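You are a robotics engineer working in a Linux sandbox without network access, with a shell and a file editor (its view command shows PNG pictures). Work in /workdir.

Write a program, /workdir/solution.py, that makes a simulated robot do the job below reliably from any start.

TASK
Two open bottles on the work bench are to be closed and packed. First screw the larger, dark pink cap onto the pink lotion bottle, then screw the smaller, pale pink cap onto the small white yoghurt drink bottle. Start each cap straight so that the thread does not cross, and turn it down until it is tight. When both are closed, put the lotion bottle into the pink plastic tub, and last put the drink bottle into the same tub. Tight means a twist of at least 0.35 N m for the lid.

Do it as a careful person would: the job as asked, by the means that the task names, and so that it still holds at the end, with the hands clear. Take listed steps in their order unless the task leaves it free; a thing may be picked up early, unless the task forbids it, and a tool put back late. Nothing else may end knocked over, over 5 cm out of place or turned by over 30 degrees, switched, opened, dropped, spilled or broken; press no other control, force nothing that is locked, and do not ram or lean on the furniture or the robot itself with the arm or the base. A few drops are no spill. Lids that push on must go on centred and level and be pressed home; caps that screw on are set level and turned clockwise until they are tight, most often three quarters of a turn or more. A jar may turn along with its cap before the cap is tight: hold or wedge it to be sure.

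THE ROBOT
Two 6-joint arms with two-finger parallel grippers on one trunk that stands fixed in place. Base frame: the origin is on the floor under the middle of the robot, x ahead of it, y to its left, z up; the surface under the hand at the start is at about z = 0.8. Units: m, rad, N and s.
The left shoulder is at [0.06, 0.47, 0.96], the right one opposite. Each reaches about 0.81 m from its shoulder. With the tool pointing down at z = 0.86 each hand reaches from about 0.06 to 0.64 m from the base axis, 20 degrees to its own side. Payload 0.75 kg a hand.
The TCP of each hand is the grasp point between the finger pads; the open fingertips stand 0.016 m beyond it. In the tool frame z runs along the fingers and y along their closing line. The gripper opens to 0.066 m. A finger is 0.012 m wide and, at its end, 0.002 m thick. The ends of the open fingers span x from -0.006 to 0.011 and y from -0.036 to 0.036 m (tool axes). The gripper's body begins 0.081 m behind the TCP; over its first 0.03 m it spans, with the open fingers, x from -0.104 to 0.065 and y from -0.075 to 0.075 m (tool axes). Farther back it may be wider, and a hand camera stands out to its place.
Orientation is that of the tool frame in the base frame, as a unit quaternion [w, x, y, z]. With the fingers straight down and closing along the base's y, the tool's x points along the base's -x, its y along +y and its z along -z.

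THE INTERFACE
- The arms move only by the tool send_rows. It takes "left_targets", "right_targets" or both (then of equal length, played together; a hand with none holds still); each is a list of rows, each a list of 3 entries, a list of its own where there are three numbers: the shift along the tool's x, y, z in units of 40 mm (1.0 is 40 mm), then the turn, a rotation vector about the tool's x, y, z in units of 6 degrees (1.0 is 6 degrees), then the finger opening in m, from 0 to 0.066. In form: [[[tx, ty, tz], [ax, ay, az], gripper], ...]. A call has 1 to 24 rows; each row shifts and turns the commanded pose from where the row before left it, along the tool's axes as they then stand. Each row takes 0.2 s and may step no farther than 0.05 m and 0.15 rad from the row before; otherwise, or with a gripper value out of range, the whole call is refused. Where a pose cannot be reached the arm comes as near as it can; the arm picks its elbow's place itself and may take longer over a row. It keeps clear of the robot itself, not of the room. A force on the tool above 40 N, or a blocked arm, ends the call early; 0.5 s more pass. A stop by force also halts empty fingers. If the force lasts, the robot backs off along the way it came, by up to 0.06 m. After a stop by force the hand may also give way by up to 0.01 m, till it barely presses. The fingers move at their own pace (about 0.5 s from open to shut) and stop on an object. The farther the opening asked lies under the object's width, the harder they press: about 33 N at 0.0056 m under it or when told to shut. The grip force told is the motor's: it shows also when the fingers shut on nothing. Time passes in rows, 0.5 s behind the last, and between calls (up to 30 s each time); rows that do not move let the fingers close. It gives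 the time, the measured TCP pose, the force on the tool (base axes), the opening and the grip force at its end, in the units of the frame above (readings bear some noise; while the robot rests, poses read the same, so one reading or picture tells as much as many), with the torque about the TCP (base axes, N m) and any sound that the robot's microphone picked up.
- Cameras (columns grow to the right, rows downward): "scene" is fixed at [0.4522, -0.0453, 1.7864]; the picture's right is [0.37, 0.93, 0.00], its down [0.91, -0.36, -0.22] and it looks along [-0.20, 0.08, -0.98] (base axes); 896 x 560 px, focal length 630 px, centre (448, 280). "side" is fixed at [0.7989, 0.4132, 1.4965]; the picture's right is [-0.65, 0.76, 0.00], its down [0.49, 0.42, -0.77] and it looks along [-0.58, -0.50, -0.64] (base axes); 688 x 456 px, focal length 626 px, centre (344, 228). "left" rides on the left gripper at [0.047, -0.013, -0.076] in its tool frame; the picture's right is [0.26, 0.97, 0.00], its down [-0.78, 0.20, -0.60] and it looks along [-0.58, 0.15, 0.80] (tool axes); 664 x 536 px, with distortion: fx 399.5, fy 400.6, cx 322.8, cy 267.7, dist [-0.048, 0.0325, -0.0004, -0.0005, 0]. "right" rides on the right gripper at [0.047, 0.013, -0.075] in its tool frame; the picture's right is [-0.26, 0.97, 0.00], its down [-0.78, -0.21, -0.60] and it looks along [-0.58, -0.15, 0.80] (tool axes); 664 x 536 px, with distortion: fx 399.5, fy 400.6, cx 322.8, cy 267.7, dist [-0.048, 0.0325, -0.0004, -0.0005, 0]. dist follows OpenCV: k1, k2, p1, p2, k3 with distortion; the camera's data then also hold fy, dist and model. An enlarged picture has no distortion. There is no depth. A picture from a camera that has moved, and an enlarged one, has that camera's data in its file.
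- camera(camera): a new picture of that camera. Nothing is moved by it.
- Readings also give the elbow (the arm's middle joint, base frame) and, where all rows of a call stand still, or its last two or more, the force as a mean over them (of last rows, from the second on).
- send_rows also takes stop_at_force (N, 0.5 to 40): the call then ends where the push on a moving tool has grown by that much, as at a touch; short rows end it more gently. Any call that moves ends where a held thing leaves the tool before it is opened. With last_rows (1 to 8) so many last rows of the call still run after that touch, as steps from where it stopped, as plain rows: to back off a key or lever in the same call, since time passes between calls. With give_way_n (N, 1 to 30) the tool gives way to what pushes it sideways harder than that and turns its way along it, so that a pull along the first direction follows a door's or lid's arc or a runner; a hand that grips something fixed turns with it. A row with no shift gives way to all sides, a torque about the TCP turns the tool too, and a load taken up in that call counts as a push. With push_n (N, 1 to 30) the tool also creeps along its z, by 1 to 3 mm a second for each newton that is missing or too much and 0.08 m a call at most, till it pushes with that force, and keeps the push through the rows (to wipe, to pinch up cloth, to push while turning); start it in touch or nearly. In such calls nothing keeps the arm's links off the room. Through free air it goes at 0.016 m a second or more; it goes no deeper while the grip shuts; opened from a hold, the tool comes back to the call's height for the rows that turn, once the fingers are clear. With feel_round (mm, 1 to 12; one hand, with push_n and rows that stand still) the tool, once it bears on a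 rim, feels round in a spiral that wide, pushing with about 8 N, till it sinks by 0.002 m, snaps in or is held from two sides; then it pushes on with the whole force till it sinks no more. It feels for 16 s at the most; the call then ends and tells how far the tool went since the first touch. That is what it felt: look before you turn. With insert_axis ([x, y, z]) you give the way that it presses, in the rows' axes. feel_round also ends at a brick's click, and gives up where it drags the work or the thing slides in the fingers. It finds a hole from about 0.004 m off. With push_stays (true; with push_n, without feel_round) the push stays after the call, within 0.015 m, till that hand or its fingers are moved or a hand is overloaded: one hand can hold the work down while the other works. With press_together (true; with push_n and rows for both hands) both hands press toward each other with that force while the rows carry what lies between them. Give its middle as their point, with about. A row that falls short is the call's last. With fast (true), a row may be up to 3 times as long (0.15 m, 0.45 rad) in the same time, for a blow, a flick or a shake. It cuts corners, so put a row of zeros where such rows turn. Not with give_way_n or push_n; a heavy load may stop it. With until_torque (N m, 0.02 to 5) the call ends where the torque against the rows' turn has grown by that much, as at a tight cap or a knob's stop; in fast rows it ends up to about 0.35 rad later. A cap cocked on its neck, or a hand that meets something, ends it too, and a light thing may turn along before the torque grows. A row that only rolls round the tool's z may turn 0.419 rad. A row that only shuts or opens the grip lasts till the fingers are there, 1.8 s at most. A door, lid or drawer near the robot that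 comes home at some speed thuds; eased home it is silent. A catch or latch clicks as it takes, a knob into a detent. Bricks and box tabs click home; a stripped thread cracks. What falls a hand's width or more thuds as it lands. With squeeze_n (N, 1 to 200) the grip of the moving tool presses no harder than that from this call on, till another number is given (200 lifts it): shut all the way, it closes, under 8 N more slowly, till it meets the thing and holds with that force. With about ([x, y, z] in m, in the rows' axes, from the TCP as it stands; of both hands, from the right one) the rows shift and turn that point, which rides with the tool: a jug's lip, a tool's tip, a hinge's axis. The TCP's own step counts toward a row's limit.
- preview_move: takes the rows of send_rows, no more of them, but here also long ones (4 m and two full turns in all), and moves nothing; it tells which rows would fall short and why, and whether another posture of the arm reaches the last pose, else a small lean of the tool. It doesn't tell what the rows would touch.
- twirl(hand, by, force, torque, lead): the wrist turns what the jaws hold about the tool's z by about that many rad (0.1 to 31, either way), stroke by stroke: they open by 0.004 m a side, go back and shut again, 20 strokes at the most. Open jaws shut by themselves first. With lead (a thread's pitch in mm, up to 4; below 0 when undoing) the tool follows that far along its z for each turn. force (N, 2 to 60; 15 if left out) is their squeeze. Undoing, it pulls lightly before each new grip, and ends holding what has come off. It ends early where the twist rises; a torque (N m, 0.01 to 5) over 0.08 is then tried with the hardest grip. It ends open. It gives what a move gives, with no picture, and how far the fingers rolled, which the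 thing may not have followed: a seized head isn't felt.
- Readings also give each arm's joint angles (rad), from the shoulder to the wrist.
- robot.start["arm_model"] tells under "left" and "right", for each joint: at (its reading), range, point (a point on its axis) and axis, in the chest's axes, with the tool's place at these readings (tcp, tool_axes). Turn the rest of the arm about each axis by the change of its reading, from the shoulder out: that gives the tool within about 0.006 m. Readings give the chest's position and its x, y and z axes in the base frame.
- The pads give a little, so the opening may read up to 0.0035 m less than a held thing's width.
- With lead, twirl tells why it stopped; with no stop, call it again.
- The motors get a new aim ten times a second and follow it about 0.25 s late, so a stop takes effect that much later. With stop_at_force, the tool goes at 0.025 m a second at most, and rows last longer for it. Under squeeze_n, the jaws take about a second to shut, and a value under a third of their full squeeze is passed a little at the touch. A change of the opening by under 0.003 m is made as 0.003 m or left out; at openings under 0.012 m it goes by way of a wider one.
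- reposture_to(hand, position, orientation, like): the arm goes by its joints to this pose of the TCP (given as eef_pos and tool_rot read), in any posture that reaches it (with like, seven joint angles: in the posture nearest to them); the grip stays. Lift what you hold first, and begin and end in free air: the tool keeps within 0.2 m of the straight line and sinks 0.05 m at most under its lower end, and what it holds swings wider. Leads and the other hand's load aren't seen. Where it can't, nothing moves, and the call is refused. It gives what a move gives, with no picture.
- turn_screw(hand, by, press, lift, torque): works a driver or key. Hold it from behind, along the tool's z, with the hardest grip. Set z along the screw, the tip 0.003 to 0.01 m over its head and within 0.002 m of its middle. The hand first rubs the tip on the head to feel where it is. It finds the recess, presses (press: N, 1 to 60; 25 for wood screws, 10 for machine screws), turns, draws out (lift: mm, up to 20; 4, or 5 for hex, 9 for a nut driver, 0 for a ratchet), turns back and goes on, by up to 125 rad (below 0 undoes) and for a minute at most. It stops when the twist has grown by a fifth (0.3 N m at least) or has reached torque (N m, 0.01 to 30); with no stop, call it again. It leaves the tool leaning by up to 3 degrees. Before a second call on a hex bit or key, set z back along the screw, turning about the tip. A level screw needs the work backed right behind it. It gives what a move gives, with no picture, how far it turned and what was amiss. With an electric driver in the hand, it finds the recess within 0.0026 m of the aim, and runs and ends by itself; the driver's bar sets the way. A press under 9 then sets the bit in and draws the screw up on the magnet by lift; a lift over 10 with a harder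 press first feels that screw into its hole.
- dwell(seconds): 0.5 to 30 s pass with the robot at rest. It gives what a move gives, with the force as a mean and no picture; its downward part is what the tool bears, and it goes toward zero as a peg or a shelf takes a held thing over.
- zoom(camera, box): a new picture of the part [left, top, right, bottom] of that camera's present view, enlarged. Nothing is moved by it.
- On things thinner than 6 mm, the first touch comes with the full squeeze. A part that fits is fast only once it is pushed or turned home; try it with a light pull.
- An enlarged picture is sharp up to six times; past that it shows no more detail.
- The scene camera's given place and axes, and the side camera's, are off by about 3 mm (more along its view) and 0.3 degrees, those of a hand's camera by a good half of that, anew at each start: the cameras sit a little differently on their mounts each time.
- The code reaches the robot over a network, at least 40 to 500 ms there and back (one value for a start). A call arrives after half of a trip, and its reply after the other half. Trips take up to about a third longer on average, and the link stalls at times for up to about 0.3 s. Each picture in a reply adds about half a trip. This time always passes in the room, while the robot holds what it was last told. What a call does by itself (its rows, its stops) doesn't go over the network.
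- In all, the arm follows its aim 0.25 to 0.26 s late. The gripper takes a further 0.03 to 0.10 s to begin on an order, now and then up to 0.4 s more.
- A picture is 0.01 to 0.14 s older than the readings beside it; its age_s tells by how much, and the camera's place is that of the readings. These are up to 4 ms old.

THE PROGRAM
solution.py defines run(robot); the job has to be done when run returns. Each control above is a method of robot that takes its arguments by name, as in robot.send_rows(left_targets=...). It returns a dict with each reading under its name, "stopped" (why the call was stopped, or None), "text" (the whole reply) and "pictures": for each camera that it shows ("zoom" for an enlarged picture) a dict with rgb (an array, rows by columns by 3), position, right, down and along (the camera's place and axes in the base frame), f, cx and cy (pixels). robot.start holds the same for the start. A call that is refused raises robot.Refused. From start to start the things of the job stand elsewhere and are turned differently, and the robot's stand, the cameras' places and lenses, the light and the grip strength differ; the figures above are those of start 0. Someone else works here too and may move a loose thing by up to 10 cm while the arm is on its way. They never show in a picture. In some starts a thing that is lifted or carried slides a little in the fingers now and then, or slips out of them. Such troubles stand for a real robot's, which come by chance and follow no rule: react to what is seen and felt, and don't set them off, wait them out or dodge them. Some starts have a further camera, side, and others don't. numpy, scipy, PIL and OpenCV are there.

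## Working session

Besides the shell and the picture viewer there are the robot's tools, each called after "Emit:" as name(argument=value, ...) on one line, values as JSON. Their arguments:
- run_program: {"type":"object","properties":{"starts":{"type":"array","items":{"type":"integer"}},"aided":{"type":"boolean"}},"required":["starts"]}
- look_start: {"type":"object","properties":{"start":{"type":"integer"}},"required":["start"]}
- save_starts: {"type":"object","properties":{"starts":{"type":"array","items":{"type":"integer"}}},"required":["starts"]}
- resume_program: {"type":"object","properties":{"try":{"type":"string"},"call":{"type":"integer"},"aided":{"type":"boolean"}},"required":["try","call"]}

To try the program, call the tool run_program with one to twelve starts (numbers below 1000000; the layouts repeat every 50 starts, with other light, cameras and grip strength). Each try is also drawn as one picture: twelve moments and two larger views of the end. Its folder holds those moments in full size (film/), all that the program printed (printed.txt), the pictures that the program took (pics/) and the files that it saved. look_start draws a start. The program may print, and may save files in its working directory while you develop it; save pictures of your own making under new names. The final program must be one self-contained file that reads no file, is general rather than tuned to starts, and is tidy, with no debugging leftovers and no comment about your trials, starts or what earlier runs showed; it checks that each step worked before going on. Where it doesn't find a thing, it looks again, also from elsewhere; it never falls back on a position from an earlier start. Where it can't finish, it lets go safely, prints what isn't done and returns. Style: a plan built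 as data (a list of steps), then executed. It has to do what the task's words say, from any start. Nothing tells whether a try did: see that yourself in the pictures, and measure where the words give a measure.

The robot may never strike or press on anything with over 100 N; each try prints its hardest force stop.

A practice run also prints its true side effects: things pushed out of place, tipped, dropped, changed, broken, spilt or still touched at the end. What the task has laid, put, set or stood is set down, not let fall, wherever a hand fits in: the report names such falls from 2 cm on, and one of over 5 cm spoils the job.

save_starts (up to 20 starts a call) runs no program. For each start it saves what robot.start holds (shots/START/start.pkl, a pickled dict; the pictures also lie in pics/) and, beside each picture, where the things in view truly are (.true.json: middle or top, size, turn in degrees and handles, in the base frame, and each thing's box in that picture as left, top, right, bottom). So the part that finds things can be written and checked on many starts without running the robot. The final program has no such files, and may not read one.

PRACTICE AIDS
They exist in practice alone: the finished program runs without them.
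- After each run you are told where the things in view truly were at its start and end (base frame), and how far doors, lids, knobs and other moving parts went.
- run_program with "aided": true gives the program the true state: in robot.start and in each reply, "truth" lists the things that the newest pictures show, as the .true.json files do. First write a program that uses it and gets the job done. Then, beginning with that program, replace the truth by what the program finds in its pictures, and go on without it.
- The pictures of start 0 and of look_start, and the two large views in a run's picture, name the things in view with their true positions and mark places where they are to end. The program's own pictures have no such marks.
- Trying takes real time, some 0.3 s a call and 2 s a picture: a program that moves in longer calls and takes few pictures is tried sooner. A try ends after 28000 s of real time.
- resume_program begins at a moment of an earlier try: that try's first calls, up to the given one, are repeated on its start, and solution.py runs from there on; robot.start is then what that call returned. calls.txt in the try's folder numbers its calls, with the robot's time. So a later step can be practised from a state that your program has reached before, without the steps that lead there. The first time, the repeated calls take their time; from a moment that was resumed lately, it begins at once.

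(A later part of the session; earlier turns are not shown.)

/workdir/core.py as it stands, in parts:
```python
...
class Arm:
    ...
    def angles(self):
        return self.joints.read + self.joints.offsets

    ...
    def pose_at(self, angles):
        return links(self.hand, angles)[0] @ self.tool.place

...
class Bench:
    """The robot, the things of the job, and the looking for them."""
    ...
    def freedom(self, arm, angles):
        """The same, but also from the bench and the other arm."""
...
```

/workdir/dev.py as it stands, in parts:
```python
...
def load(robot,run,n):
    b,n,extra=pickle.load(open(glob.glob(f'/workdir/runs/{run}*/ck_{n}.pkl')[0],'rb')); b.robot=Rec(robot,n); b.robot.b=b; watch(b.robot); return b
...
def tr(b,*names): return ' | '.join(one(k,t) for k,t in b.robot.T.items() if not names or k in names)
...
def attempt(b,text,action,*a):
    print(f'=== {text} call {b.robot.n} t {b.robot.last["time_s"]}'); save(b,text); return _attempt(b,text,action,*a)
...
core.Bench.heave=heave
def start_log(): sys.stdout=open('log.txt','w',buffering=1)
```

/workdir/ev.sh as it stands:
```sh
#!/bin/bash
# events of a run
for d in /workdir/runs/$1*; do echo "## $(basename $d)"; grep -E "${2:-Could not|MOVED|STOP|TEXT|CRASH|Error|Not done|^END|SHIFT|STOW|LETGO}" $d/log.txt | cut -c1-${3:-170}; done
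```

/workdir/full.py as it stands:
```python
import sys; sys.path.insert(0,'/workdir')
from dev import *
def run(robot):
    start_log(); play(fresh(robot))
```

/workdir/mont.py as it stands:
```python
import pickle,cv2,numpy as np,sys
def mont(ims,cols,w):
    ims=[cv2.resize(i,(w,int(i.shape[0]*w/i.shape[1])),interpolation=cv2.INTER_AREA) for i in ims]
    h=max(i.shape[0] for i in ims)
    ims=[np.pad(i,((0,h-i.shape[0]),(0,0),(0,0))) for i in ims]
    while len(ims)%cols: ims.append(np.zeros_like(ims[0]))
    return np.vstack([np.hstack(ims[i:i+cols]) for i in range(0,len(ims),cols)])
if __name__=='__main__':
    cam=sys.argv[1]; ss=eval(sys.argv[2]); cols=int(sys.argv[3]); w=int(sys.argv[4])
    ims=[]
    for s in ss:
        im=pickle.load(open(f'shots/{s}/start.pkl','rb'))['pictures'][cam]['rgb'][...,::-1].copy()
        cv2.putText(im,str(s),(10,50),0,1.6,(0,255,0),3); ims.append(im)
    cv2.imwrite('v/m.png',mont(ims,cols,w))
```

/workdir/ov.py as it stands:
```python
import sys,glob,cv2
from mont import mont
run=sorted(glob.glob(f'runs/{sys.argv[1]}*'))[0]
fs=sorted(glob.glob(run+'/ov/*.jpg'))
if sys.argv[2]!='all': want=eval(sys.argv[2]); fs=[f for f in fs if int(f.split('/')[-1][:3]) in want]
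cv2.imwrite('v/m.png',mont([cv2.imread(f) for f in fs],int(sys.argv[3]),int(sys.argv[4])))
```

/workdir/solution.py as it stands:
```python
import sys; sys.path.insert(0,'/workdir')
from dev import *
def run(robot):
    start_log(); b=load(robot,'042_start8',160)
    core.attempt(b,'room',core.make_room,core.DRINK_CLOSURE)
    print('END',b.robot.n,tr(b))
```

```bash
cd /workdir && cp full.py solution.py
```

```text
(no output)
```

Emit:
run_program(starts=[97,10,11,12,13,14,15,16], aided=true)

```text
start 97: the program ran to its end; ended at 693 s after 530 calls; force stops 8, the hardest at 40 N; side effects: none; picture: runs/046_start97/film.png
truly, at the start (base frame, m): lotion bottle middle [0.318, 0.158, 0.858], turned 156.0 degrees; yoghurt drink middle [0.324, 0.034, 0.851], turned -75.0 degrees; pink strainer tub top [0.598, -0.033, 0.804], turned -173.0 degrees; lid middle [0.3, 0.23, 0.81], turned -90.0 degrees; sauce dish middle [0.32, -0.6, 0.812], turned -90.0 degrees; takeaway cup middle [0.53, -0.44, 0.848], turned -90.0 degrees; stiff noodle dough bar middle [0.5, 0.36, 0.821], turned -86.0 degrees; kitchen scale tare button middle [0.484, -0.655, 0.819], slid to -0.0 (shut 0.0, open 0.002); stiff noodle dough bar middle [0.555, 0.36, 0.821], turned -91.0 degrees
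truly, at the end (base frame, m): lotion bottle middle [0.572, -0.027, 0.862], turned 102.0 degrees; yoghurt drink middle [0.633, -0.026, 0.855], turned -138.0 degrees; takeaway cup middle [0.53, -0.44, 0.848], turned -90.0 degrees; stiff noodle dough bar middle [0.5, 0.36, 0.821], turned -86.0 degrees; sauce dish middle [0.32, -0.6, 0.812], turned -90.0 degrees; noodle press crank middle [0.67, 0.514, 0.915], turned to 0.0 degrees (shut 0.0, open 360.0)
truly, parts that move: kitchen scale tare button slides from 0 (shut) to 2 (open) mm: -0 at the start, -0 to -0 on the way, -0 at the end; cup sealer power switch turns from -10 (shut) to 10 (open) degrees: -10 at the start, -10 to -10 on the way, -10 at the end; cake press lever turns from 0 (shut) to 44 (open) degrees: -0 at the start, -0 to -0 on the way, -0 at the end; cup sealer lever turns from 0 (shut) to 44 (open) degrees: -0 at the start, -0 to -0 on the way, -0 at the end; sesame mill drawer slides from 0 (shut) to 74 (open) mm: 0 at the start, 0 to 0 on the way, 0 at the end; sesame mill crank turns from 0 (shut) to 360 (open) degrees: -0 at the start, -0 to -0 on the way, -0 at the end; noodle press crank turns from 0 (shut) to 360 (open) degrees: 0 at the start, 0 to 0 on the way, 0 at the end; tea spoon drawer slides from 0 (shut) to 328 (open) mm: 0 at the start, 0 to 0 on the way, 0 at the end

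start 10: the program ran to its end; ended at 573 s after 384 calls; force stops 0; side effects: none; picture: runs/046_start10/film.png
truly, at the start (base frame, m): lotion bottle middle [0.259, 0.032, 0.858], turned 141.0 degrees; yoghurt drink middle [0.36, 0.018, 0.851], turned 72.0 degrees; pink strainer tub top [0.568, -0.062, 0.804], turned 169.0 degrees; lid middle [0.3, 0.18, 0.81], turned -90.0 degrees; lid middle [0.3, -0.2, 0.805], turned -90.0 degrees; pink strainer tub middle [0.568, -0.062, 0.876], turned 169.0 degrees; stiff noodle dough bar middle [0.5, 0.31, 0.821], turned -86.0 degrees
truly, at the end (base frame, m): lotion bottle middle [0.605, -0.053, 0.862], turned 137.0 degrees; yoghurt drink middle [0.545, -0.051, 0.855], turned 75.0 degrees; pink strainer tub top [0.57, -0.06, 0.804], turned 168.0 degrees; takeaway cup middle [0.53, -0.49, 0.848], turned -90.0 degrees; stiff noodle dough bar middle [0.5, 0.31, 0.821], turned -86.0 degrees; sauce dish middle [0.32, -0.65, 0.812], turned -90.0 degrees
truly, parts that move: pastry tool drawer slides from 0 (shut) to 328 (open) mm: 0 at the start, 0 to 0 on the way, 0 at the end; cake press lever turns from 0 (shut) to 44 (open) degrees: -0 at the start, -0 to -0 on the way, -0 at the end; cup sealer power switch turns from -10 (shut) to 10 (open) degrees: -10 at the start, -10 to -10 on the way, -10 at the end; noodle press crank turns from 0 (shut) to 360 (open) degrees: 0 at the start, 0 to 0 on the way, 0 at the end; sesame mill drawer slides from 0 (shut) to 74 (open) mm: 0 at the start, 0 to 0 on the way, 0 at the end; cup sealer lever turns from 0 (shut) to 44 (open) degrees: -0 at the start, -0 to -0 on the way, -0 at the end; tea spoon drawer slides from 0 (shut) to 328 (open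) mm: 0 at the start, 0 to 0 on the way, 0 at the end; sesame mill crank turns from 0 (shut) to 360 (open) degrees: -0 at the start, -0 to -0 on the way, -0 at the end

start 11: the program ran to its end; ended at 655 s after 486 calls; force stops 2, the hardest at 40 N; side effects: none; picture: runs/046_start11/film.png
truly, at the start (base frame, m): lotion bottle middle [0.449, 0.087, 0.858], turned 47.0 degrees; yoghurt drink middle [0.411, -0.01, 0.851], turned -37.0 degrees; pink strainer tub top [0.601, -0.064, 0.804], turned -160.0 degrees; lid middle [0.3, 0.18, 0.81], turned -90.0 degrees; lid middle [0.3, -0.2, 0.805], turned -90.0 degrees; pink strainer tub middle [0.601, -0.064, 0.876], turned -160.0 degrees; stiff noodle dough bar middle [0.5, 0.31, 0.821], turned -86.0 degrees
truly, at the end (base frame, m): lotion bottle middle [0.567, -0.076, 0.862], turned 6.0 degrees; yoghurt drink middle [0.634, -0.048, 0.855], turned -81.0 degrees; takeaway cup middle [0.53, -0.49, 0.848], turned -90.0 degrees; stiff noodle dough bar middle [0.5, 0.31, 0.821], turned -86.0 degrees; sauce dish middle [0.32, -0.65, 0.812], turned -90.0 degrees
truly, parts that move: noodle press crank turns from 0 (shut) to 360 (open) degrees: 0 at the start, 0 to 0 on the way, 0 at the end; cake press lever turns from 0 (shut) to 44 (open) degrees: -0 at the start, -0 to -0 on the way, -0 at the end; pastry tool drawer slides from 0 (shut) to 328 (open) mm: 0 at the start, 0 to 0 on the way, 0 at the end; cup sealer power switch turns from -10 (shut) to 10 (open) degrees: -10 at the start, -10 to -10 on the way, -10 at the end; sesame mill drawer slides from 0 (shut) to 74 (open) mm: 0 at the start, 0 to 0 on the way, 0 at the end; noodle press roller turns from 0 (shut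) to 360 (open) degrees: -0 at the start, -0 to -0 on the way, -0 at the end; cup sealer lever turns from 0 (shut) to 44 (open) degrees: -0 at the start, -0 to -0 on the way, -0 at the end; sesame mill crank turns from 0 (shut) to 360 (open) degrees: -0 at the start, -0 to -0 on the way, -0 at the end

start 12: the program ran to its end; ended at 659 s after 405 calls; force stops 2, the hardest at 40 N; side effects: none; picture: runs/046_start12/film.png
truly, at the start (base frame, m): lotion bottle middle [0.303, 0.051, 0.858], turned -90.0 degrees; yoghurt drink middle [0.336, -0.051, 0.851], turned 41.0 degrees; pink strainer tub top [0.545, -0.007, 0.804], turned 140.0 degrees; lid middle [0.3, -0.15, 0.805], turned -90.0 degrees; lid middle [0.3, 0.23, 0.81], turned -90.0 degrees; pink strainer tub middle [0.545, -0.007, 0.876], turned 140.0 degrees
truly, at the end (base frame, m): lotion bottle middle [0.583, -0.017, 0.862], turned -110.0 degrees; yoghurt drink middle [0.53, 0.023, 0.855], turned 40.0 degrees; pink strainer tub top [0.546, -0.006, 0.804], turned 141.0 degrees; takeaway cup middle [0.53, -0.44, 0.848], turned -90.0 degrees; sauce dish middle [0.32, -0.6, 0.812], turned -90.0 degrees; stiff noodle dough bar middle [0.5, 0.36, 0.821], turned -86.0 degrees
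truly, parts that move: tea spoon drawer slides from 0 (shut) to 328 (open) mm: 0 at the start, 0 to 0 on the way, 0 at the end; cup sealer power switch turns from -10 (shut) to 10 (open) degrees: -10 at the start, -10 to -10 on the way, -10 at the end; cake press lever turns from 0 (shut) to 44 (open) degrees: -0 at the start, -0 to -0 on the way, -0 at the end; noodle press crank turns from 0 (shut) to 360 (open) degrees: 0 at the start, 0 to 0 on the way, 0 at the end; sesame mill drawer slides from 0 (shut) to 74 (open) mm: 0 at the start, 0 to 0 on the way, 0 at the end; cup sealer lever turns from 0 (shut) to 44 (open) degrees: -0 at the start, -0 to -0 on the way, -0 at the end; clip drawer slides from 0 (shut) to 328 (open) mm: 0 at the start, 0 to 0 on the way, 0 at the end; sesame mill crank turns from 0 (shut) to 360 (open) degrees: -0 at the start, -0 to -0 on the way, -0 at the end

start 13: the program ran to its end; ended at 590 s after 425 calls; force stops 0; side effects: none; picture: runs/046_start13/film.png
truly, at the start (base frame, m): lotion bottle middle [0.424, 0.034, 0.858], turned 137.0 degrees; yoghurt drink middle [0.263, -0.083, 0.851], turned -13.0 degrees; pink strainer tub top [0.506, -0.122, 0.804], turned 88.0 degrees; lid middle [0.3, 0.13, 0.81], turned -90.0 degrees; lid middle [0.3, -0.25, 0.805], turned -90.0 degrees; pink strainer tub middle [0.506, -0.122, 0.876], turned 88.0 degrees; stiff noodle dough bar middle [0.5, 0.26, 0.821], turned -86.0 degrees
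truly, at the end (base frame, m): lotion bottle middle [0.515, -0.094, 0.862], turned 90.0 degrees; yoghurt drink middle [0.506, -0.16, 0.855], turned -87.0 degrees; pink strainer tub top [0.506, -0.122, 0.804], turned 88.0 degrees; takeaway cup middle [0.53, -0.54, 0.848], turned -90.0 degrees
truly, parts that move: noodle press crank turns from 0 (shut) to 360 (open) degrees: 0 at the start, 0 to 0 on the way, 0 at the end; cake press lever turns from 0 (shut) to 44 (open) degrees: -0 at the start, -0 to -0 on the way, -0 at the end; cup sealer power switch turns from -10 (shut) to 10 (open) degrees: -10 at the start, -10 to -10 on the way, -10 at the end; sesame mill drawer slides from 0 (shut) to 74 (open) mm: 0 at the start, 0 to 0 on the way, 0 at the end; noodle press roller turns from 0 (shut) to 360 (open) degrees: -0 at the start, -0 to -0 on the way, -0 at the end; cup sealer lever turns from 0 (shut) to 44 (open) degrees: -0 at the start, -0 to -0 on the way, -0 at the end; sesame mill crank turns from 0 (shut) to 360 (open) degrees: -0 at the start, -0 to -0 on the way, -0 at the end; tea spoon drawer slides from 0 (shut) to 328 (open) mm: 0 at the start, 0 to 0 on the way, 0 at the end

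start 14: the program ran to its end; ended at 510 s after 419 calls; force stops 0; side effects: none; picture: runs/046_start14/film.png
truly, at the start (base frame, m): lotion bottle middle [0.454, 0.102, 0.858], turned -28.0 degrees; yoghurt drink middle [0.449, -0.186, 0.851], turned -114.0 degrees; pink strainer tub top [0.552, -0.041, 0.804], turned 7.0 degrees; lid middle [0.3, -0.2, 0.805], turned -90.0 degrees; lid middle [0.3, 0.18, 0.81], turned -90.0 degrees; pink strainer tub middle [0.552, -0.041, 0.876], turned 7.0 degrees; cup sealer lever middle [0.725, -0.25, 1.033], turned to -0.0 degrees (shut 0.0, open 44.0)
truly, at the end (base frame, m): lotion bottle middle [0.518, -0.045, 0.862], turned -77.0 degrees; yoghurt drink middle [0.582, -0.029, 0.855], turned -152.0 degrees; pink strainer tub top [0.552, -0.041, 0.804], turned 7.0 degrees; takeaway cup middle [0.53, -0.49, 0.848], turned -90.0 degrees; stiff noodle dough bar middle [0.5, 0.31, 0.821], turned -86.0 degrees
truly, parts that move: cup sealer lever turns from 0 (shut) to 44 (open) degrees: -0 at the start, -0 to -0 on the way, -0 at the end; noodle press crank turns from 0 (shut) to 360 (open) degrees: 0 at the start, 0 to 0 on the way, 0 at the end; cake press lever turns from 0 (shut) to 44 (open) degrees: -0 at the start, -0 to -0 on the way, -0 at the end; cup sealer power switch turns from -10 (shut) to 10 (open) degrees: -10 at the start, -10 to -10 on the way, -10 at the end; sesame mill drawer slides from 0 (shut) to 74 (open) mm: 0 at the start, 0 to 0 on the way, 0 at the end; sesame mill crank turns from 0 (shut) to 360 (open) degrees: -0 at the start, -0 to -0 on the way, -0 at the end

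start 15: the program ran to its end; ended at 453 s after 330 calls; force stops 0; side effects: none; picture: runs/046_start15/film.png
truly, at the start (base frame, m): lotion bottle middle [0.258, 0.067, 0.858], turned 59.0 degrees; yoghurt drink middle [0.392, -0.025, 0.851], turned -19.0 degrees; pink strainer tub top [0.615, -0.004, 0.804], turned 92.0 degrees; lid middle [0.3, 0.23, 0.81], turned -90.0 degrees; lid middle [0.3, -0.15, 0.805], turned -90.0 degrees; stiff noodle dough bar middle [0.5, 0.36, 0.821], turned -86.0 degrees; stiff noodle dough bar middle [0.555, 0.36, 0.821], turned -91.0 degrees; cake press lever middle [0.726, 0.17, 0.977], turned to -0.0 degrees (shut 0.0, open 44.0); pink strainer tub middle [0.615, -0.004, 0.876], turned 92.0 degrees
truly, at the end (base frame, m): lotion bottle middle [0.258, 0.069, 0.858], turned 52.0 degrees; yoghurt drink middle [0.375, -0.059, 0.851], turned -19.0 degrees; pink strainer tub top [0.615, -0.004, 0.804], turned 92.0 degrees; takeaway cup middle [0.53, -0.44, 0.848], turned -90.0 degrees; stiff noodle dough bar middle [0.5, 0.36, 0.821], turned -86.0 degrees; sauce dish middle [0.32, -0.6, 0.812], turned -90.0 degrees; noodle press crank middle [0.67, 0.513, 0.915], turned to 0.0 degrees (shut 0.0, open 360.0); stiff noodle dough bar middle [0.555, 0.36, 0.821], turned -91.0 degrees
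truly, parts that move: cake press lever turns from 0 (shut) to 44 (open) degrees: -0 at the start, -0 to -0 on the way, -0 at the end; noodle press crank turns from 0 (shut) to 360 (open) degrees: 0 at the start, 0 to 0 on the way, 0 at the end; cup sealer power switch turns from -10 (shut) to 10 (open) degrees: -10 at the start, -10 to -10 on the way, -10 at the end; cup sealer lever turns from 0 (shut) to 44 (open) degrees: -0 at the start, -0 to -0 on the way, -0 at the end; sesame mill drawer slides from 0 (shut) to 74 (open) mm: 0 at the start, 0 to 0 on the way, 0 at the end; sesame mill crank turns from 0 (shut) to 360 (open) degrees: -0 at the start, -0 to -0 on the way, -0 at the end; kitchen scale tare button slides from 0 (shut) to 2 (open) mm: -0 at the start, -0 to -0 on the way, -0 at the end

start 16: the program ran to its end; ended at 497 s after 360 calls; force stops 0; side effects: none; picture: runs/046_start16/film.png
truly, at the start (base frame, m): lotion bottle middle [0.347, 0.129, 0.858], turned 135.0 degrees; yoghurt drink middle [0.274, -0.038, 0.851], turned -98.0 degrees; pink strainer tub top [0.545, -0.087, 0.804], turned 97.0 degrees; lid middle [0.3, 0.23, 0.81], turned -90.0 degrees; lid middle [0.3, -0.15, 0.805], turned -90.0 degrees; pink strainer tub middle [0.545, -0.087, 0.876], turned 97.0 degrees; stiff noodle dough bar middle [0.5, 0.36, 0.821], turned -86.0 degrees; stiff noodle dough bar middle [0.555, 0.36, 0.821], turned -91.0 degrees; cake press lever middle [0.726, 0.17, 0.977], turned to -0.0 degrees (shut 0.0, open 44.0)
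truly, at the end (base frame, m): lotion bottle middle [0.551, -0.06, 0.862], turned 79.0 degrees; yoghurt drink middle [0.556, -0.125, 0.855], turned -162.0 degrees; takeaway cup middle [0.53, -0.44, 0.848], turned -90.0 degrees; sauce dish middle [0.32, -0.6, 0.812], turned -90.0 degrees; stiff noodle dough bar middle [0.5, 0.36, 0.821], turned -86.0 degrees
truly, parts that move: cake press lever turns from 0 (shut) to 44 (open) degrees: -0 at the start, -0 to -0 on the way, -0 at the end; cup sealer power switch turns from -10 (shut) to 10 (open) degrees: -10 at the start, -10 to -10 on the way, -10 at the end; cup sealer lever turns from 0 (shut) to 44 (open) degrees: -0 at the start, -0 to -0 on the way, -0 at the end; sesame mill crank turns from 0 (shut) to 360 (open) degrees: -0 at the start, -0 to -0 on the way, -0 at the end; sesame mill drawer slides from 0 (shut) to 74 (open) mm: 0 at the start, 0 to 0 on the way, 0 at the end; noodle press crank turns from 0 (shut) to 360 (open) degrees: 0 at the start, 0 to 0 on the way, 0 at the end; tea spoon drawer slides from 0 (shut) to 328 (open) mm: 0 at the start, 0 to 0 on the way, 0 at the end
```

```bash
cd /workdir && ./ev.sh 046 "Could not|MOVED|TEXT|CRASH|Error|Not done|^END|Both" 190
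```

```text
## 046_start10
  [315] MOVED tub 568,-62,800 y169 t0 -> tub 563,-90,796 y169 t20
  [317] MOVED tub 563,-90,796 y169 t20 -> tub 569,-55,800 y169 t0
Both bottles are closed and in the tub.
END 384 572.0 cpu 37 lot 605,-53,804 y137 t0 | dri 545,-51,804 y75 t0 | lar 605,-53,904 y125 t0 | sma 545,-51,901 y164 t0 | tub 570,-60,800 y168 t0
## 046_start11
Both bottles are closed and in the tub.
END 486 654.2 cpu 43 lot 567,-76,804 y6 t0 | dri 634,-48,804 y-81 t0 | lar 567,-76,904 y99 t0 | sma 634,-48,901 y117 t0 | tub 601,-64,800 y-160 t0
## 046_start12
  [332] TEXT right hand out of reach, approached as far as the arm can: row 2 (row 2: the arm is stretched; short by 0.007 m and 0.017 rad)
Both bottles are closed and in the tub.
END 405 657.1 cpu 38 lot 583,-17,804 y-110 t0 | dri 530,23,804 y40 t0 | sma 530,23,901 y163 t0 | lar 583,-17,904 y103 t0 | tub 546,-6,800 y141 t0
## 046_start13
Could not take the large cap: the lotion bottle has slipped out of the left hand.
Both bottles are closed and in the tub.
END 425 589.3 cpu 37 lot 515,-94,804 y90 t0 | dri 506,-160,804 y-87 t0 | lar 515,-94,904 y112 t0 | sma 506,-160,901 y80 t0 | tub 506,-122,800 y88 t0
## 046_start14
Both bottles are closed and in the tub.
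END 419 509.3 cpu 38 lot 518,-45,804 y-77 t0 | dri 582,-29,804 y-152 t0 | sma 582,-29,901 y110 t0 | lar 518,-45,904 y100 t0 | tub 552,-41,800 y7 t0
## 046_start15
Could not set the large cap level on the lotion bottle: the lotion bottle is not where it was.
Could not hold the drink bottle: the drink bottle is not where it was.
Could not hold the drink bottle: the drink bottle is not where it was.
Could not hold the drink bottle: the drink bottle is not where it was.
Could not hold the drink bottle: the drink bottle is not where it was.
Could not hold the drink bottle: the drink bottle is not where it was.
Not done: find the things; take the small cap; hold the drink bottle; set the small cap level on the drink bottle; screw the small cap tight; let go of the drink bottle; put the lotion bottl
END 330 453.1 cpu 31 lot 258,69,800 y52 t0 | dri 375,-59,800 y-19 t0 | lar 258,69,900 y119 t0 | sma 336,-222,800 y-67 t0 | tub 615,-4,800 y92 t0
## 046_start16
Could not put the lotion bottle into the tub: the right hand does not come near enough to its place.
Both bottles are closed and in the tub.
END 360 496.1 cpu 45 lot 551,-60,804 y79 t0 | dri 556,-125,804 y-162 t0 | lar 551,-60,904 y46 t0 | sma 556,-125,901 y97 t0 | tub 545,-87,800 y97 t0
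## 046_start97
Could not put the lotion bottle into the tub: the right arm was stopped over the tub.
Both bottles are closed and in the tub.
END 530 692.5 cpu 62 lot 572,-27,804 y102 t0 | dri 633,-26,804 y-138 t0 | lar 572,-27,904 y-21 t0 | sma 633,-26,901 y66 t0 | tub 598,-33,800 y-173 t0
```

```bash
cd /workdir && grep -n "" runs/046_start10/log.txt | sed -n '/put the lotion/,/put the drink/p' | cut -c1-170; echo; sed -n '/take the large cap/,/hold the lotion/p' runs/046_start13/log.txt | cut -c1-170 | head -40
```

```text
84:=== put the lotion bottle into the tub call 290 t 408.2
85:  STOW right [-35.  -8.   4.] head 66 lean 34 gap 0 reach 0.597
86:  292_right lar:0.87/0.23/1.00 lot:0.76/1.00/0.70 dri:0.84/0.94/0.68 sma:1.00/1.00/0.58 tub:0.72/1.00/0.16 
87:  295_right lar:0.97/0.58/1.00 sma:0.95/0.98/0.30 lot:0.97/0.89/0.15 dri:0.84/0.67/0.12 
88:  297_right lar:0.89/0.52/1.00 lot:0.92/1.00/0.20 
89:  299_right lar:0.88/0.66/1.00 lot:0.92/0.99/0.26 
90:  heave 24 share 0.70 est z 817.1 t1.6 fz -8.0 lot 260,35,816 y139 t2
91:  303_right lar:0.93/0.57/0.66 lot:0.81/1.00/0.26 
92:  [315] MOVED tub 568,-62,800 y169 t0 -> tub 563,-90,796 y169 t20
93:  [317] MOVED tub 563,-90,796 y169 t20 -> tub 569,-55,800 y169 t0
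94:  318_right lar:0.75/1.00/0.65 lot:0.94/0.99/0.26 
95:  319_scene tub:1.00/0.97/0.62 lar:0.88/1.00/0.67 lot:0.99/1.00/0.31 dri:0.90/1.00/0.27 
96:  320_side sma:1.00/1.00/1.00 tub:0.69/0.99/0.94 lot:0.76/0.99/0.82 dri:0.86/1.00/0.74 lar:0.86/0.98/0.69 
97:  322_right lar:0.86/1.00/0.64 lot:0.90/0.99/0.26 tub:1.00/1.00/0.18 
98:  324_right lar:0.87/1.00/0.65 lot:0.89/0.64/0.27 
99:  326_right tub:0.79/0.93/0.14 
100:  LETGO est [603. -59. 805.] t0 true lot 604,-53,804 y137 t1
101:  335_scene lar:0.89/1.00/0.97 tub:1.00/1.00/0.76 lot:0.74/0.61/0.61 dri:0.90/1.00/0.26 
102:  336_side tub:0.71/1.00/1.00 sma:1.00/1.00/1.00 dri:0.90/1.00/0.73 lar:1.00/1.00/0.38 
103:=== put the drink bottle into the tub call 336 t 501.5

=== take the large cap call 7 t 19.9
  SHIFT lotion bottle left lean 15 from [424.  32.] to [390.  80.] call 7
  009_left lot:0.92/1.00/1.00 tub:0.99/1.00/0.87 dri:0.82/1.00/0.40 
  012_left lot:0.99/0.91/0.74 tub:0.91/1.00/0.60 
  014_left lot:0.91/0.99/0.86 tub:0.96/1.00/0.52 
  019_left lot:0.86/0.96/0.89 tub:0.88/1.00/0.51 
  heave 24 share 0.69 est z 816.5 t1.3 fz -1.8 lot 423,32,816 y137 t2
  023_left lot:0.87/0.96/0.80 tub:0.94/1.00/0.39 
  [24] STOP stopped in row 9 (left hand): the held thing left the tool; the commanded pose is now the measured one
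Could not take the large cap: the lotion bottle has slipped out of the left hand.
=== take the hands away call 24 t 44.0
=== find the things call 30 t 53.5
  033_scene dri:0.68/0.97/1.00 lar:0.75/1.00/1.00 sma:0.90/1.00/1.00 tub:1.00/0.89/0.82 
  033_scene search lotion bottle 0.86/1.00/1.00 [401.  53. 800.] true 403,54,800 y138 t0
=== take the large cap call 35 t 59.0
  SHIFT lotion bottle left lean 15 from [401.  53.] to [390.  80.] call 35
  037_left lot:0.87/1.00/0.74 dri:0.85/1.00/0.40 tub:1.00/1.00/0.34 sma:0.55/0.67/0.35 
  040_left lot:0.98/0.91/0.74 tub:0.92/1.00/0.64 
  043_left lot:0.93/1.00/0.88 tub:0.92/1.00/0.61 
  045_left lot:0.88/0.96/0.89 tub:0.92/1.00/0.59 
  heave 24 share 0.61 est z 814.8 t1.6 fz -7.4 lot 405,52,814 y138 t2
  049_left lot:0.88/0.96/0.78 tub:0.98/1.00/0.42 
  052_left lot:0.88/0.96/0.78 tub:0.96/1.00/0.40 
  heave -18 share 0.57 est z 810.8 t1.4 fz 3.3 lot 394,79,810 y138 t1
  heave -3 share 1.34 est z 806.7 t0.8 fz -3.1 lot 394,81,806 y138 t1
  heave -3 share 0.43 est z 805.4 t0.7 fz -0.7 lot 394,81,805 y138 t1
  heave -3 share 1.12 est z 802.1 t0.4 fz -1.4 lot 393,81,802 y138 t0
  heave -3 share 0.73 est z 799.8 t0.3 fz 4.2 lot 392,82,800 y138 t0
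  heave -3 share 0.04 est z 799.7 t0.2 fz 3.4 lot 393,82,800 y139 t0
  heave -3 share 0.00 est z 799.7 t0.2 fz 5.9 lot 393,82,800 y139 t0
  LETGO est [392.  80. 800.] t0 true lot 393,82,800 y139 t0
  065_left lot:0.98/0.96/0.72 tub:0.93/1.00/0.61 
   shifted lot 392,82,800 y139 t0
  069_left lar:0.89/1.00/1.00 lot:0.91/0.98/0.89 tub:0.94/1.00/0.45 
  073_left lar:0.99/1.00/1.00 lot:0.61/1.00/0.25 
  078_left lar:0.99/1.00/1.00 lot:0.63/1.00/0.13 
  083_left lar:0.98/1.00/0.68 lot:0.75/0.98/0.20 tub:0.83/1.00/0.16 
=== hold the lotion bottle call 83 t 123.9
```

```bash
cd /workdir && sed -n '/hold the lotion/,$p' runs/046_start15/log.txt | cut -c1-190 | grep -v WIND | head -75
```

```text
=== hold the lotion bottle call 22 t 34.3
  027_right lot:0.79/0.96/1.00 dri:0.84/0.93/1.00 lar:0.84/1.00/0.31 
  030_right lot:0.81/0.99/0.46 lar:0.68/1.00/0.36 
  033_right lot:0.76/0.51/0.65 
  036_right lot:0.82/0.40/0.63 
  040_right lot:0.79/0.41/0.56 
=== set the large cap level on the lotion bottle call 40 t 59.4
  045_left lar:0.99/1.00/0.72 lot:0.83/1.00/0.61  est [ 3.6  2.1 38.7] t1.5 bt0.1 true [ 4.  2. 40.] ct0 bt0 bz800
  044_right lot:0.81/0.38/0.56 lar:0.74/1.00/0.33  est [ 3.8  1.7 41. ] t1.4 bt0.0 true [ 4.  2. 40.] ct0 bt0 bz800
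  048_left lar:0.99/1.00/0.72 lot:0.82/1.00/0.53  est [-1.   0.9 18.2] t0.5 bt0.1 true [-1.  1. 18.] ct1 bt0 bz800
  047_right lot:0.79/0.35/0.56 lar:0.58/1.00/0.42  est [-1.   0.8 18.6] t0.5 bt0.1 true [-1.  1. 18.] ct1 bt0 bz800
  057_left lar:0.97/1.00/0.72 lot:0.74/1.00/0.33  est [ -0.2   0.5 -14.4] t1.2 bt1.1 true [  1.   0. -13.] ct1 bt1 bz800
  056_right lot:0.80/0.13/0.44 lar:0.61/1.00/0.35  est [ -0.1   0.3 -13.9] t1.2 bt1.0 true [  1.   0. -13.] ct1 bt1 bz800
Could not set the large cap level on the lotion bottle: the lotion bottle is not where it was.
=== take the hands away call 57 t 77.3
  heave -3 share -0.00 est z 801.1 t0.9 fz 7.7 lot 259,67,800 y59 t1
  heave -3 share 0.01 est z 801.1 t1.0 fz 9.3 lot 259,67,800 y59 t1
  LETGO est [253.  67. 801.] t1 true lot 259,67,800 y59 t1
=== find the things call 68 t 98.5
  071_scene tub:0.81/1.00/1.00 lot:0.88/0.97/1.00 dri:0.92/1.00/1.00 sma:1.00/1.00/1.00 
=== hold the lotion bottle call 73 t 102.0
  078_right lot:0.75/0.98/1.00 dri:0.85/0.94/1.00 lar:0.97/0.85/0.39 
  081_right lot:0.83/1.00/0.45 lar:0.66/1.00/0.38 
  083_right lot:0.76/0.49/0.68 
  085_right lot:0.79/0.45/0.63 
  089_right lot:0.78/0.45/0.54 
=== set the large cap level on the lotion bottle call 89 t 126.8
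  094_left lar:0.99/1.00/0.73 lot:0.84/1.00/0.62  est [ 0.  -0.  40.7] t0.7 bt0.1 true [ 0.  0. 41.] ct0 bt0 bz800
  093_right lot:0.79/0.40/0.54 lar:0.84/1.00/0.37  est [-0.  -0.4 42.4] t0.6 bt0.2 true [ 0.  0. 41.] ct0 bt0 bz800
  097_left lar:0.98/1.00/0.75 lot:0.80/1.00/0.54  est [-0.4  0.5 17.8] t0.1 bt0.0 true [-1.  0. 17.] ct1 bt0 bz800
  096_right lot:0.78/0.40/0.54 lar:0.66/1.00/0.42  est [-0.4  0.5 17.9] t0.0 bt0.1 true [-1.  0. 17.] ct1 bt0 bz800
  105_left lar:0.97/0.99/0.73 lot:0.81/1.00/0.33  est [ -0.1   0.4 -14. ] t1.1 bt1.0 true [  1.   0. -13.] ct1 bt1 bz800
  104_right lot:0.82/0.17/0.43 lar:0.62/1.00/0.34  est [ -0.1   0.2 -13.5] t1.1 bt0.9 true [  1.   0. -13.] ct1 bt1 bz800
=== screw the large cap tight call 105 t 144.2
  110_left lar:0.97/1.00/1.00 lot:0.74/1.00/0.33  est [ -0.    0.4 -14.1] t1.3 bt1.0 true [  1.   0. -13.] ct1 bt1 bz800
  109_right lar:0.79/0.97/0.70 lot:0.81/0.16/0.44  est [ -0.1   0.3 -13.6] t1.2 bt0.9 true [  1.   0. -13.] ct1 bt1 bz800
  113_left lar:0.97/1.00/1.00 lot:0.74/1.00/0.35  est [ -0.1   0.3 -13.7] t1.2 bt0.9 true [  0.   0. -13.] ct1 bt1 bz800
  149_left lar:0.88/1.00/1.00 lot:0.88/1.00/0.34  est [ -0.3   0.5 -16.9] t0.6 bt1.5 true [  0.  -1. -16.] ct2 bt2 bz800
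  148_right lar:0.80/0.88/0.66 lot:0.82/0.18/0.42  est [ -0.2   0.5 -16.4] t0.4 bt1.4 true [  0.  -1. -16.] ct2 bt2 bz800
  152_left lar:0.95/1.00/1.00 lot:0.72/1.00/0.32  est [ -0.2   0.5 -16.4] t0.9 bt1.5 true [  0.  -1. -16.] ct1 bt1 bz800
=== let go of the lotion bottle call 167 t 203.4
  LETGO est [253.  70. 800.] t1 true lot 258,68,800 y52 t1
=== take the small cap call 176 t 221.4
  SHIFT drink bottle right lean 15 from [387. -24.] to [370. -60.] call 176
  178_right dri:0.81/0.93/1.00 lot:0.71/0.98/0.64 tub:0.88/0.99/0.54 lar:0.50/1.00/0.13 
  181_right dri:0.87/0.83/0.80 tub:0.65/1.00/0.47 
  185_right dri:0.77/0.87/0.84 tub:0.73/0.99/0.39 
  191_right dri:0.76/0.87/0.88 tub:0.75/1.00/0.25 
  heave 24 share 0.62 est z 814.9 t1.4 fz -10.3 dri 393,-23,814 y-19 t1
  195_right dri:0.76/0.83/0.68 tub:0.62/1.00/0.18 
  198_right dri:0.74/0.78/0.69 tub:0.74/0.99/0.31 
  heave -18 share 0.83 est z 805.8 t0.6 fz -1.2 dri 375,-59,806 y-19 t1
  heave -3 share 0.11 est z 805.5 t0.7 fz 3.6 dri 376,-58,805 y-19 t1
  heave -3 share 0.52 est z 803.9 t0.7 fz 4.8 dri 376,-58,803 y-19 t1
  heave -3 share 1.32 est z 800.0 t0.3 fz -0.5 dri 375,-59,800 y-19 t0
  heave -3 share -0.00 est z 800.0 t0.3 fz 5.0 dri 375,-59,800 y-19 t0
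  heave -3 share 0.00 est z 800.0 t0.3 fz 3.9 dri 375,-59,800 y-19 t0
  LETGO est [370. -58. 800.] t0 true dri 375,-59,800 y-19 t0
  210_right dri:0.85/0.84/0.80 tub:0.76/0.99/0.43 lot:0.92/1.00/0.16 
   shifted dri 375,-59,800 y-19 t0
  214_right sma:1.00/1.00/1.00 dri:0.69/0.97/0.40 tub:0.89/1.00/0.29 
  216_right sma:0.99/1.00/1.00 dri:0.71/1.00/0.19 
  221_right sma:0.98/1.00/1.00 
  226_right sma:0.83/1.00/0.73 
=== hold the drink bottle call 226 t 278.3
  231_left dri:0.97/1.00/1.00 sma:0.91/1.00/0.45 tub:0.97/1.00/0.16 
  235_left sma:0.79/0.88/0.82 dri:0.43/1.00/0.39 
Could not hold the drink bottle: the drink bottle is not where it was.
=== take the hands away call 235 t 294.8
=== find the things call 240 t 305.7
  243_scene tub:0.81/1.00/1.00 dri:0.89/1.00/1.00 lar:0.83/1.00/1.00 lot:0.83/1.00/0.72 
=== hold the drink bottle call 245 t 309.1
  250_left dri:0.97/1.00/1.00 sma:0.85/1.00/0.46 tub:0.93/1.00/0.18 
  254_left sma:0.85/1.00/0.65 dri:0.45/1.00/0.38 
Could not hold the drink bottle: the drink bottle is not where it was.
```

```bash
cd /workdir && python3 ov.py 046_start15 "[56,231,235,254]" 2 660 && sed -n '300,320p' runs/046_start10/calls.txt | cut -c1-150
```

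```text
300 427.3 s send_rows
301 429.0 s send_rows
302 431.1 s send_rows
303 431.3 s camera
304 434.2 s send_rows
305 439.1 s send_rows
306 441.8 s send_rows
307 444.8 s send_rows
308 448.5 s send_rows
309 451.9 s send_rows
310 453.6 s send_rows
311 456.4 s send_rows
312 460.3 s send_rows
313 462.9 s send_rows
314 465.9 s send_rows
315 467.9 s send_rows
316 471.0 s send_rows
317 474.0 s send_rows
318 474.2 s camera
319 474.8 s zoom
320 475.6 s zoom
```

View /workdir/v/m.png

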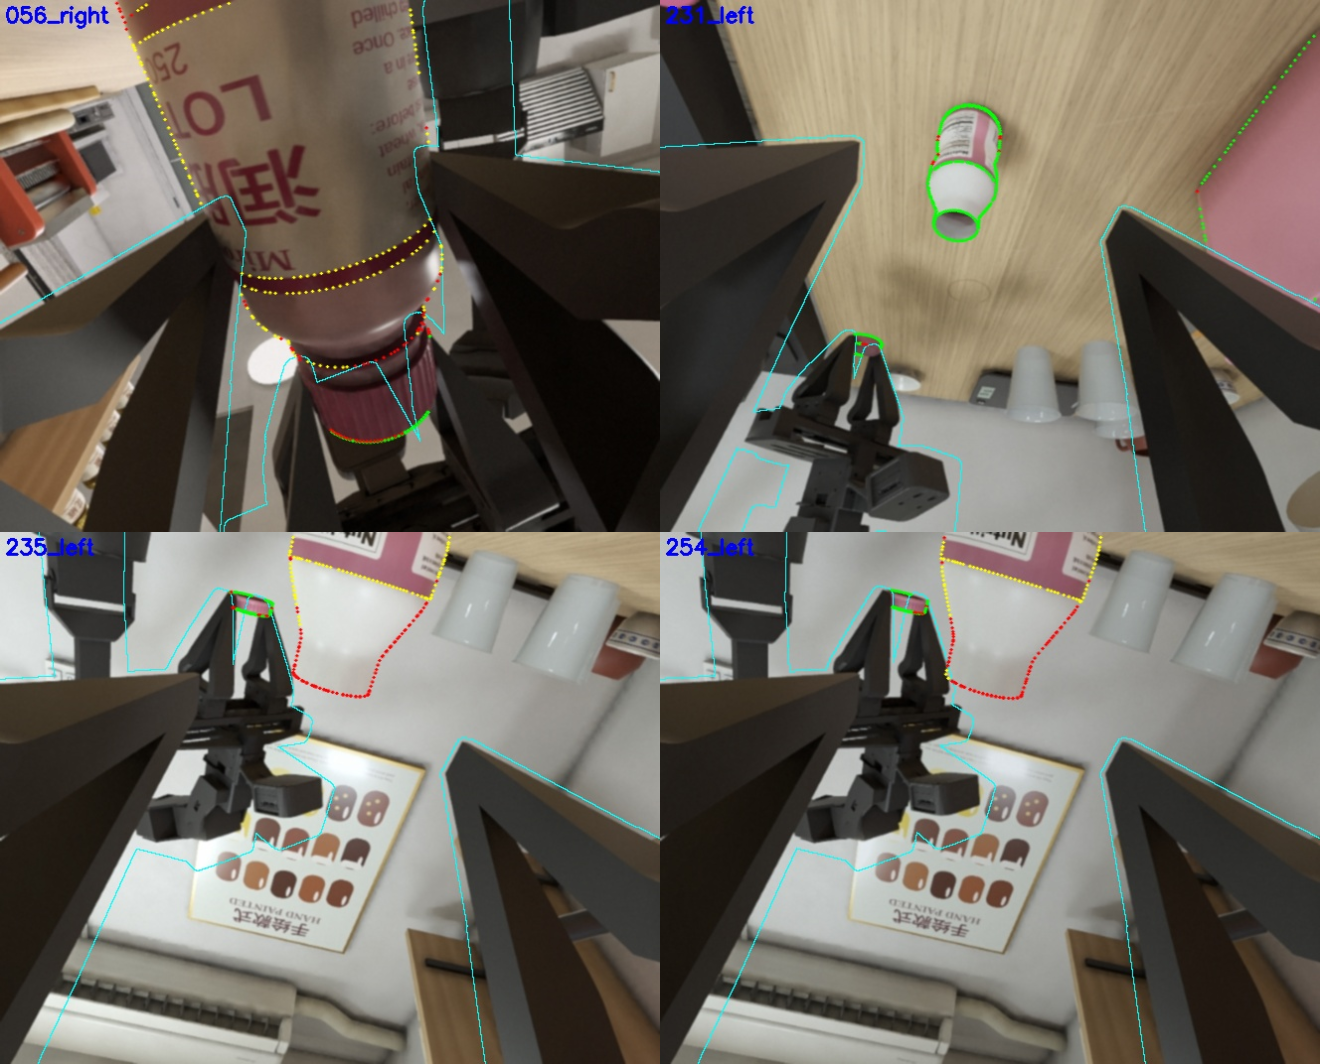

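```bash
cd /workdir && python - <<'EOF'
s=open('dev.py').read()
s=s.replace("def start_log()","""_route=core.Bench.route
VERBOSE=[False]
def foot(arm,a): return ((arm.pose_at(a)@arm.load.place if arm.load and arm.load.parent is arm.tool else arm.pose_at(a))[:3,3]*1e3).round()
def route(b,arm,goal):
    L=_route(b,arm,goal)
    if VERBOSE[0] or (arm.load and 'bottle' in arm.load.name):
        print(f'  route {b.robot.n} from {foot(arm,arm.angles())} {arm.angles().round(2)} free {b.freedom(arm,arm.angles())*1e3:.0f}:',' '.join(f'{foot(arm,l[-1])} f{min(b.freedom(arm,a) for a in l)*1e3:.0f}' for l in L),goal.round(2))
    return L
core.Bench.route=route
_drive=core.Bench.drive
def drive(b,arm,path,**k):
    r=_drive(b,arm,path,**k)
    if VERBOSE[0] and path: print(f'   drove {b.robot.n} to {foot(arm,arm.angles())} miss {(arm.angles()-path[-1]).round(3)}',r or '')
    return r
core.Bench.drive=drive
def start_log()""")
open('dev.py','w').write(s)
EOF
cat > solution.py <<'EOF'
import sys; sys.path.insert(0,'/workdir')
from dev import *
def run(robot):
    start_log(); b=load(robot,'046_start10',290); VERBOSE[0]=True
    core.attempt(b,'pack',core.pack,core.LOTION_CLOSURE)
    print('END',b.robot.n,tr(b))
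EOF
```

```text
(no output)
```

Emit:
resume_program(try="046_start10", call=290, aided=true)

```text
start 10: the program ran to its end; ended at 483 s after 46 calls; force stops 0; side effects: none; picture: runs/047_start10/film.png
truly, at the start (base frame, m): lotion bottle middle [0.259, 0.032, 0.858], turned 141.0 degrees; yoghurt drink middle [0.36, 0.018, 0.851], turned 72.0 degrees; pink strainer tub top [0.568, -0.062, 0.804], turned 169.0 degrees; lid middle [0.3, 0.18, 0.81], turned -90.0 degrees; lid middle [0.3, -0.2, 0.805], turned -90.0 degrees; pink strainer tub middle [0.568, -0.062, 0.876], turned 169.0 degrees; stiff noodle dough bar middle [0.5, 0.31, 0.821], turned -86.0 degrees
truly, at the end (base frame, m): lotion bottle middle [0.607, -0.058, 0.862], turned 137.0 degrees; yoghurt drink middle [0.352, -0.037, 0.851], turned 60.0 degrees; pink strainer tub top [0.568, -0.062, 0.804], turned 169.0 degrees; takeaway cup middle [0.53, -0.49, 0.848], turned -90.0 degrees; sauce dish middle [0.32, -0.65, 0.812], turned -90.0 degrees; stiff noodle dough bar middle [0.5, 0.31, 0.821], turned -86.0 degrees
truly, parts that move: pastry tool drawer slides from 0 (shut) to 328 (open) mm: 0 at the start, 0 to 0 on the way, 0 at the end; cake press lever turns from 0 (shut) to 44 (open) degrees: -0 at the start, -0 to -0 on the way, -0 at the end; noodle press crank turns from 0 (shut) to 360 (open) degrees: 0 at the start, 0 to 0 on the way, 0 at the end; cup sealer power switch turns from -10 (shut) to 10 (open) degrees: -10 at the start, -10 to -10 on the way, -10 at the end; cup sealer lever turns from 0 (shut) to 44 (open) degrees: -0 at the start, -0 to -0 on the way, -0 at the end; sesame mill drawer slides from 0 (shut) to 74 (open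) mm: 0 at the start, 0 to 0 on the way, 0 at the end; tea spoon drawer slides from 0 (shut) to 328 (open) mm: 0 at the start, 0 to 0 on the way, 0 at the end; sesame mill crank turns from 0 (shut) to 360 (open) degrees: -0 at the start, -0 to -0 on the way, -0 at the end
```

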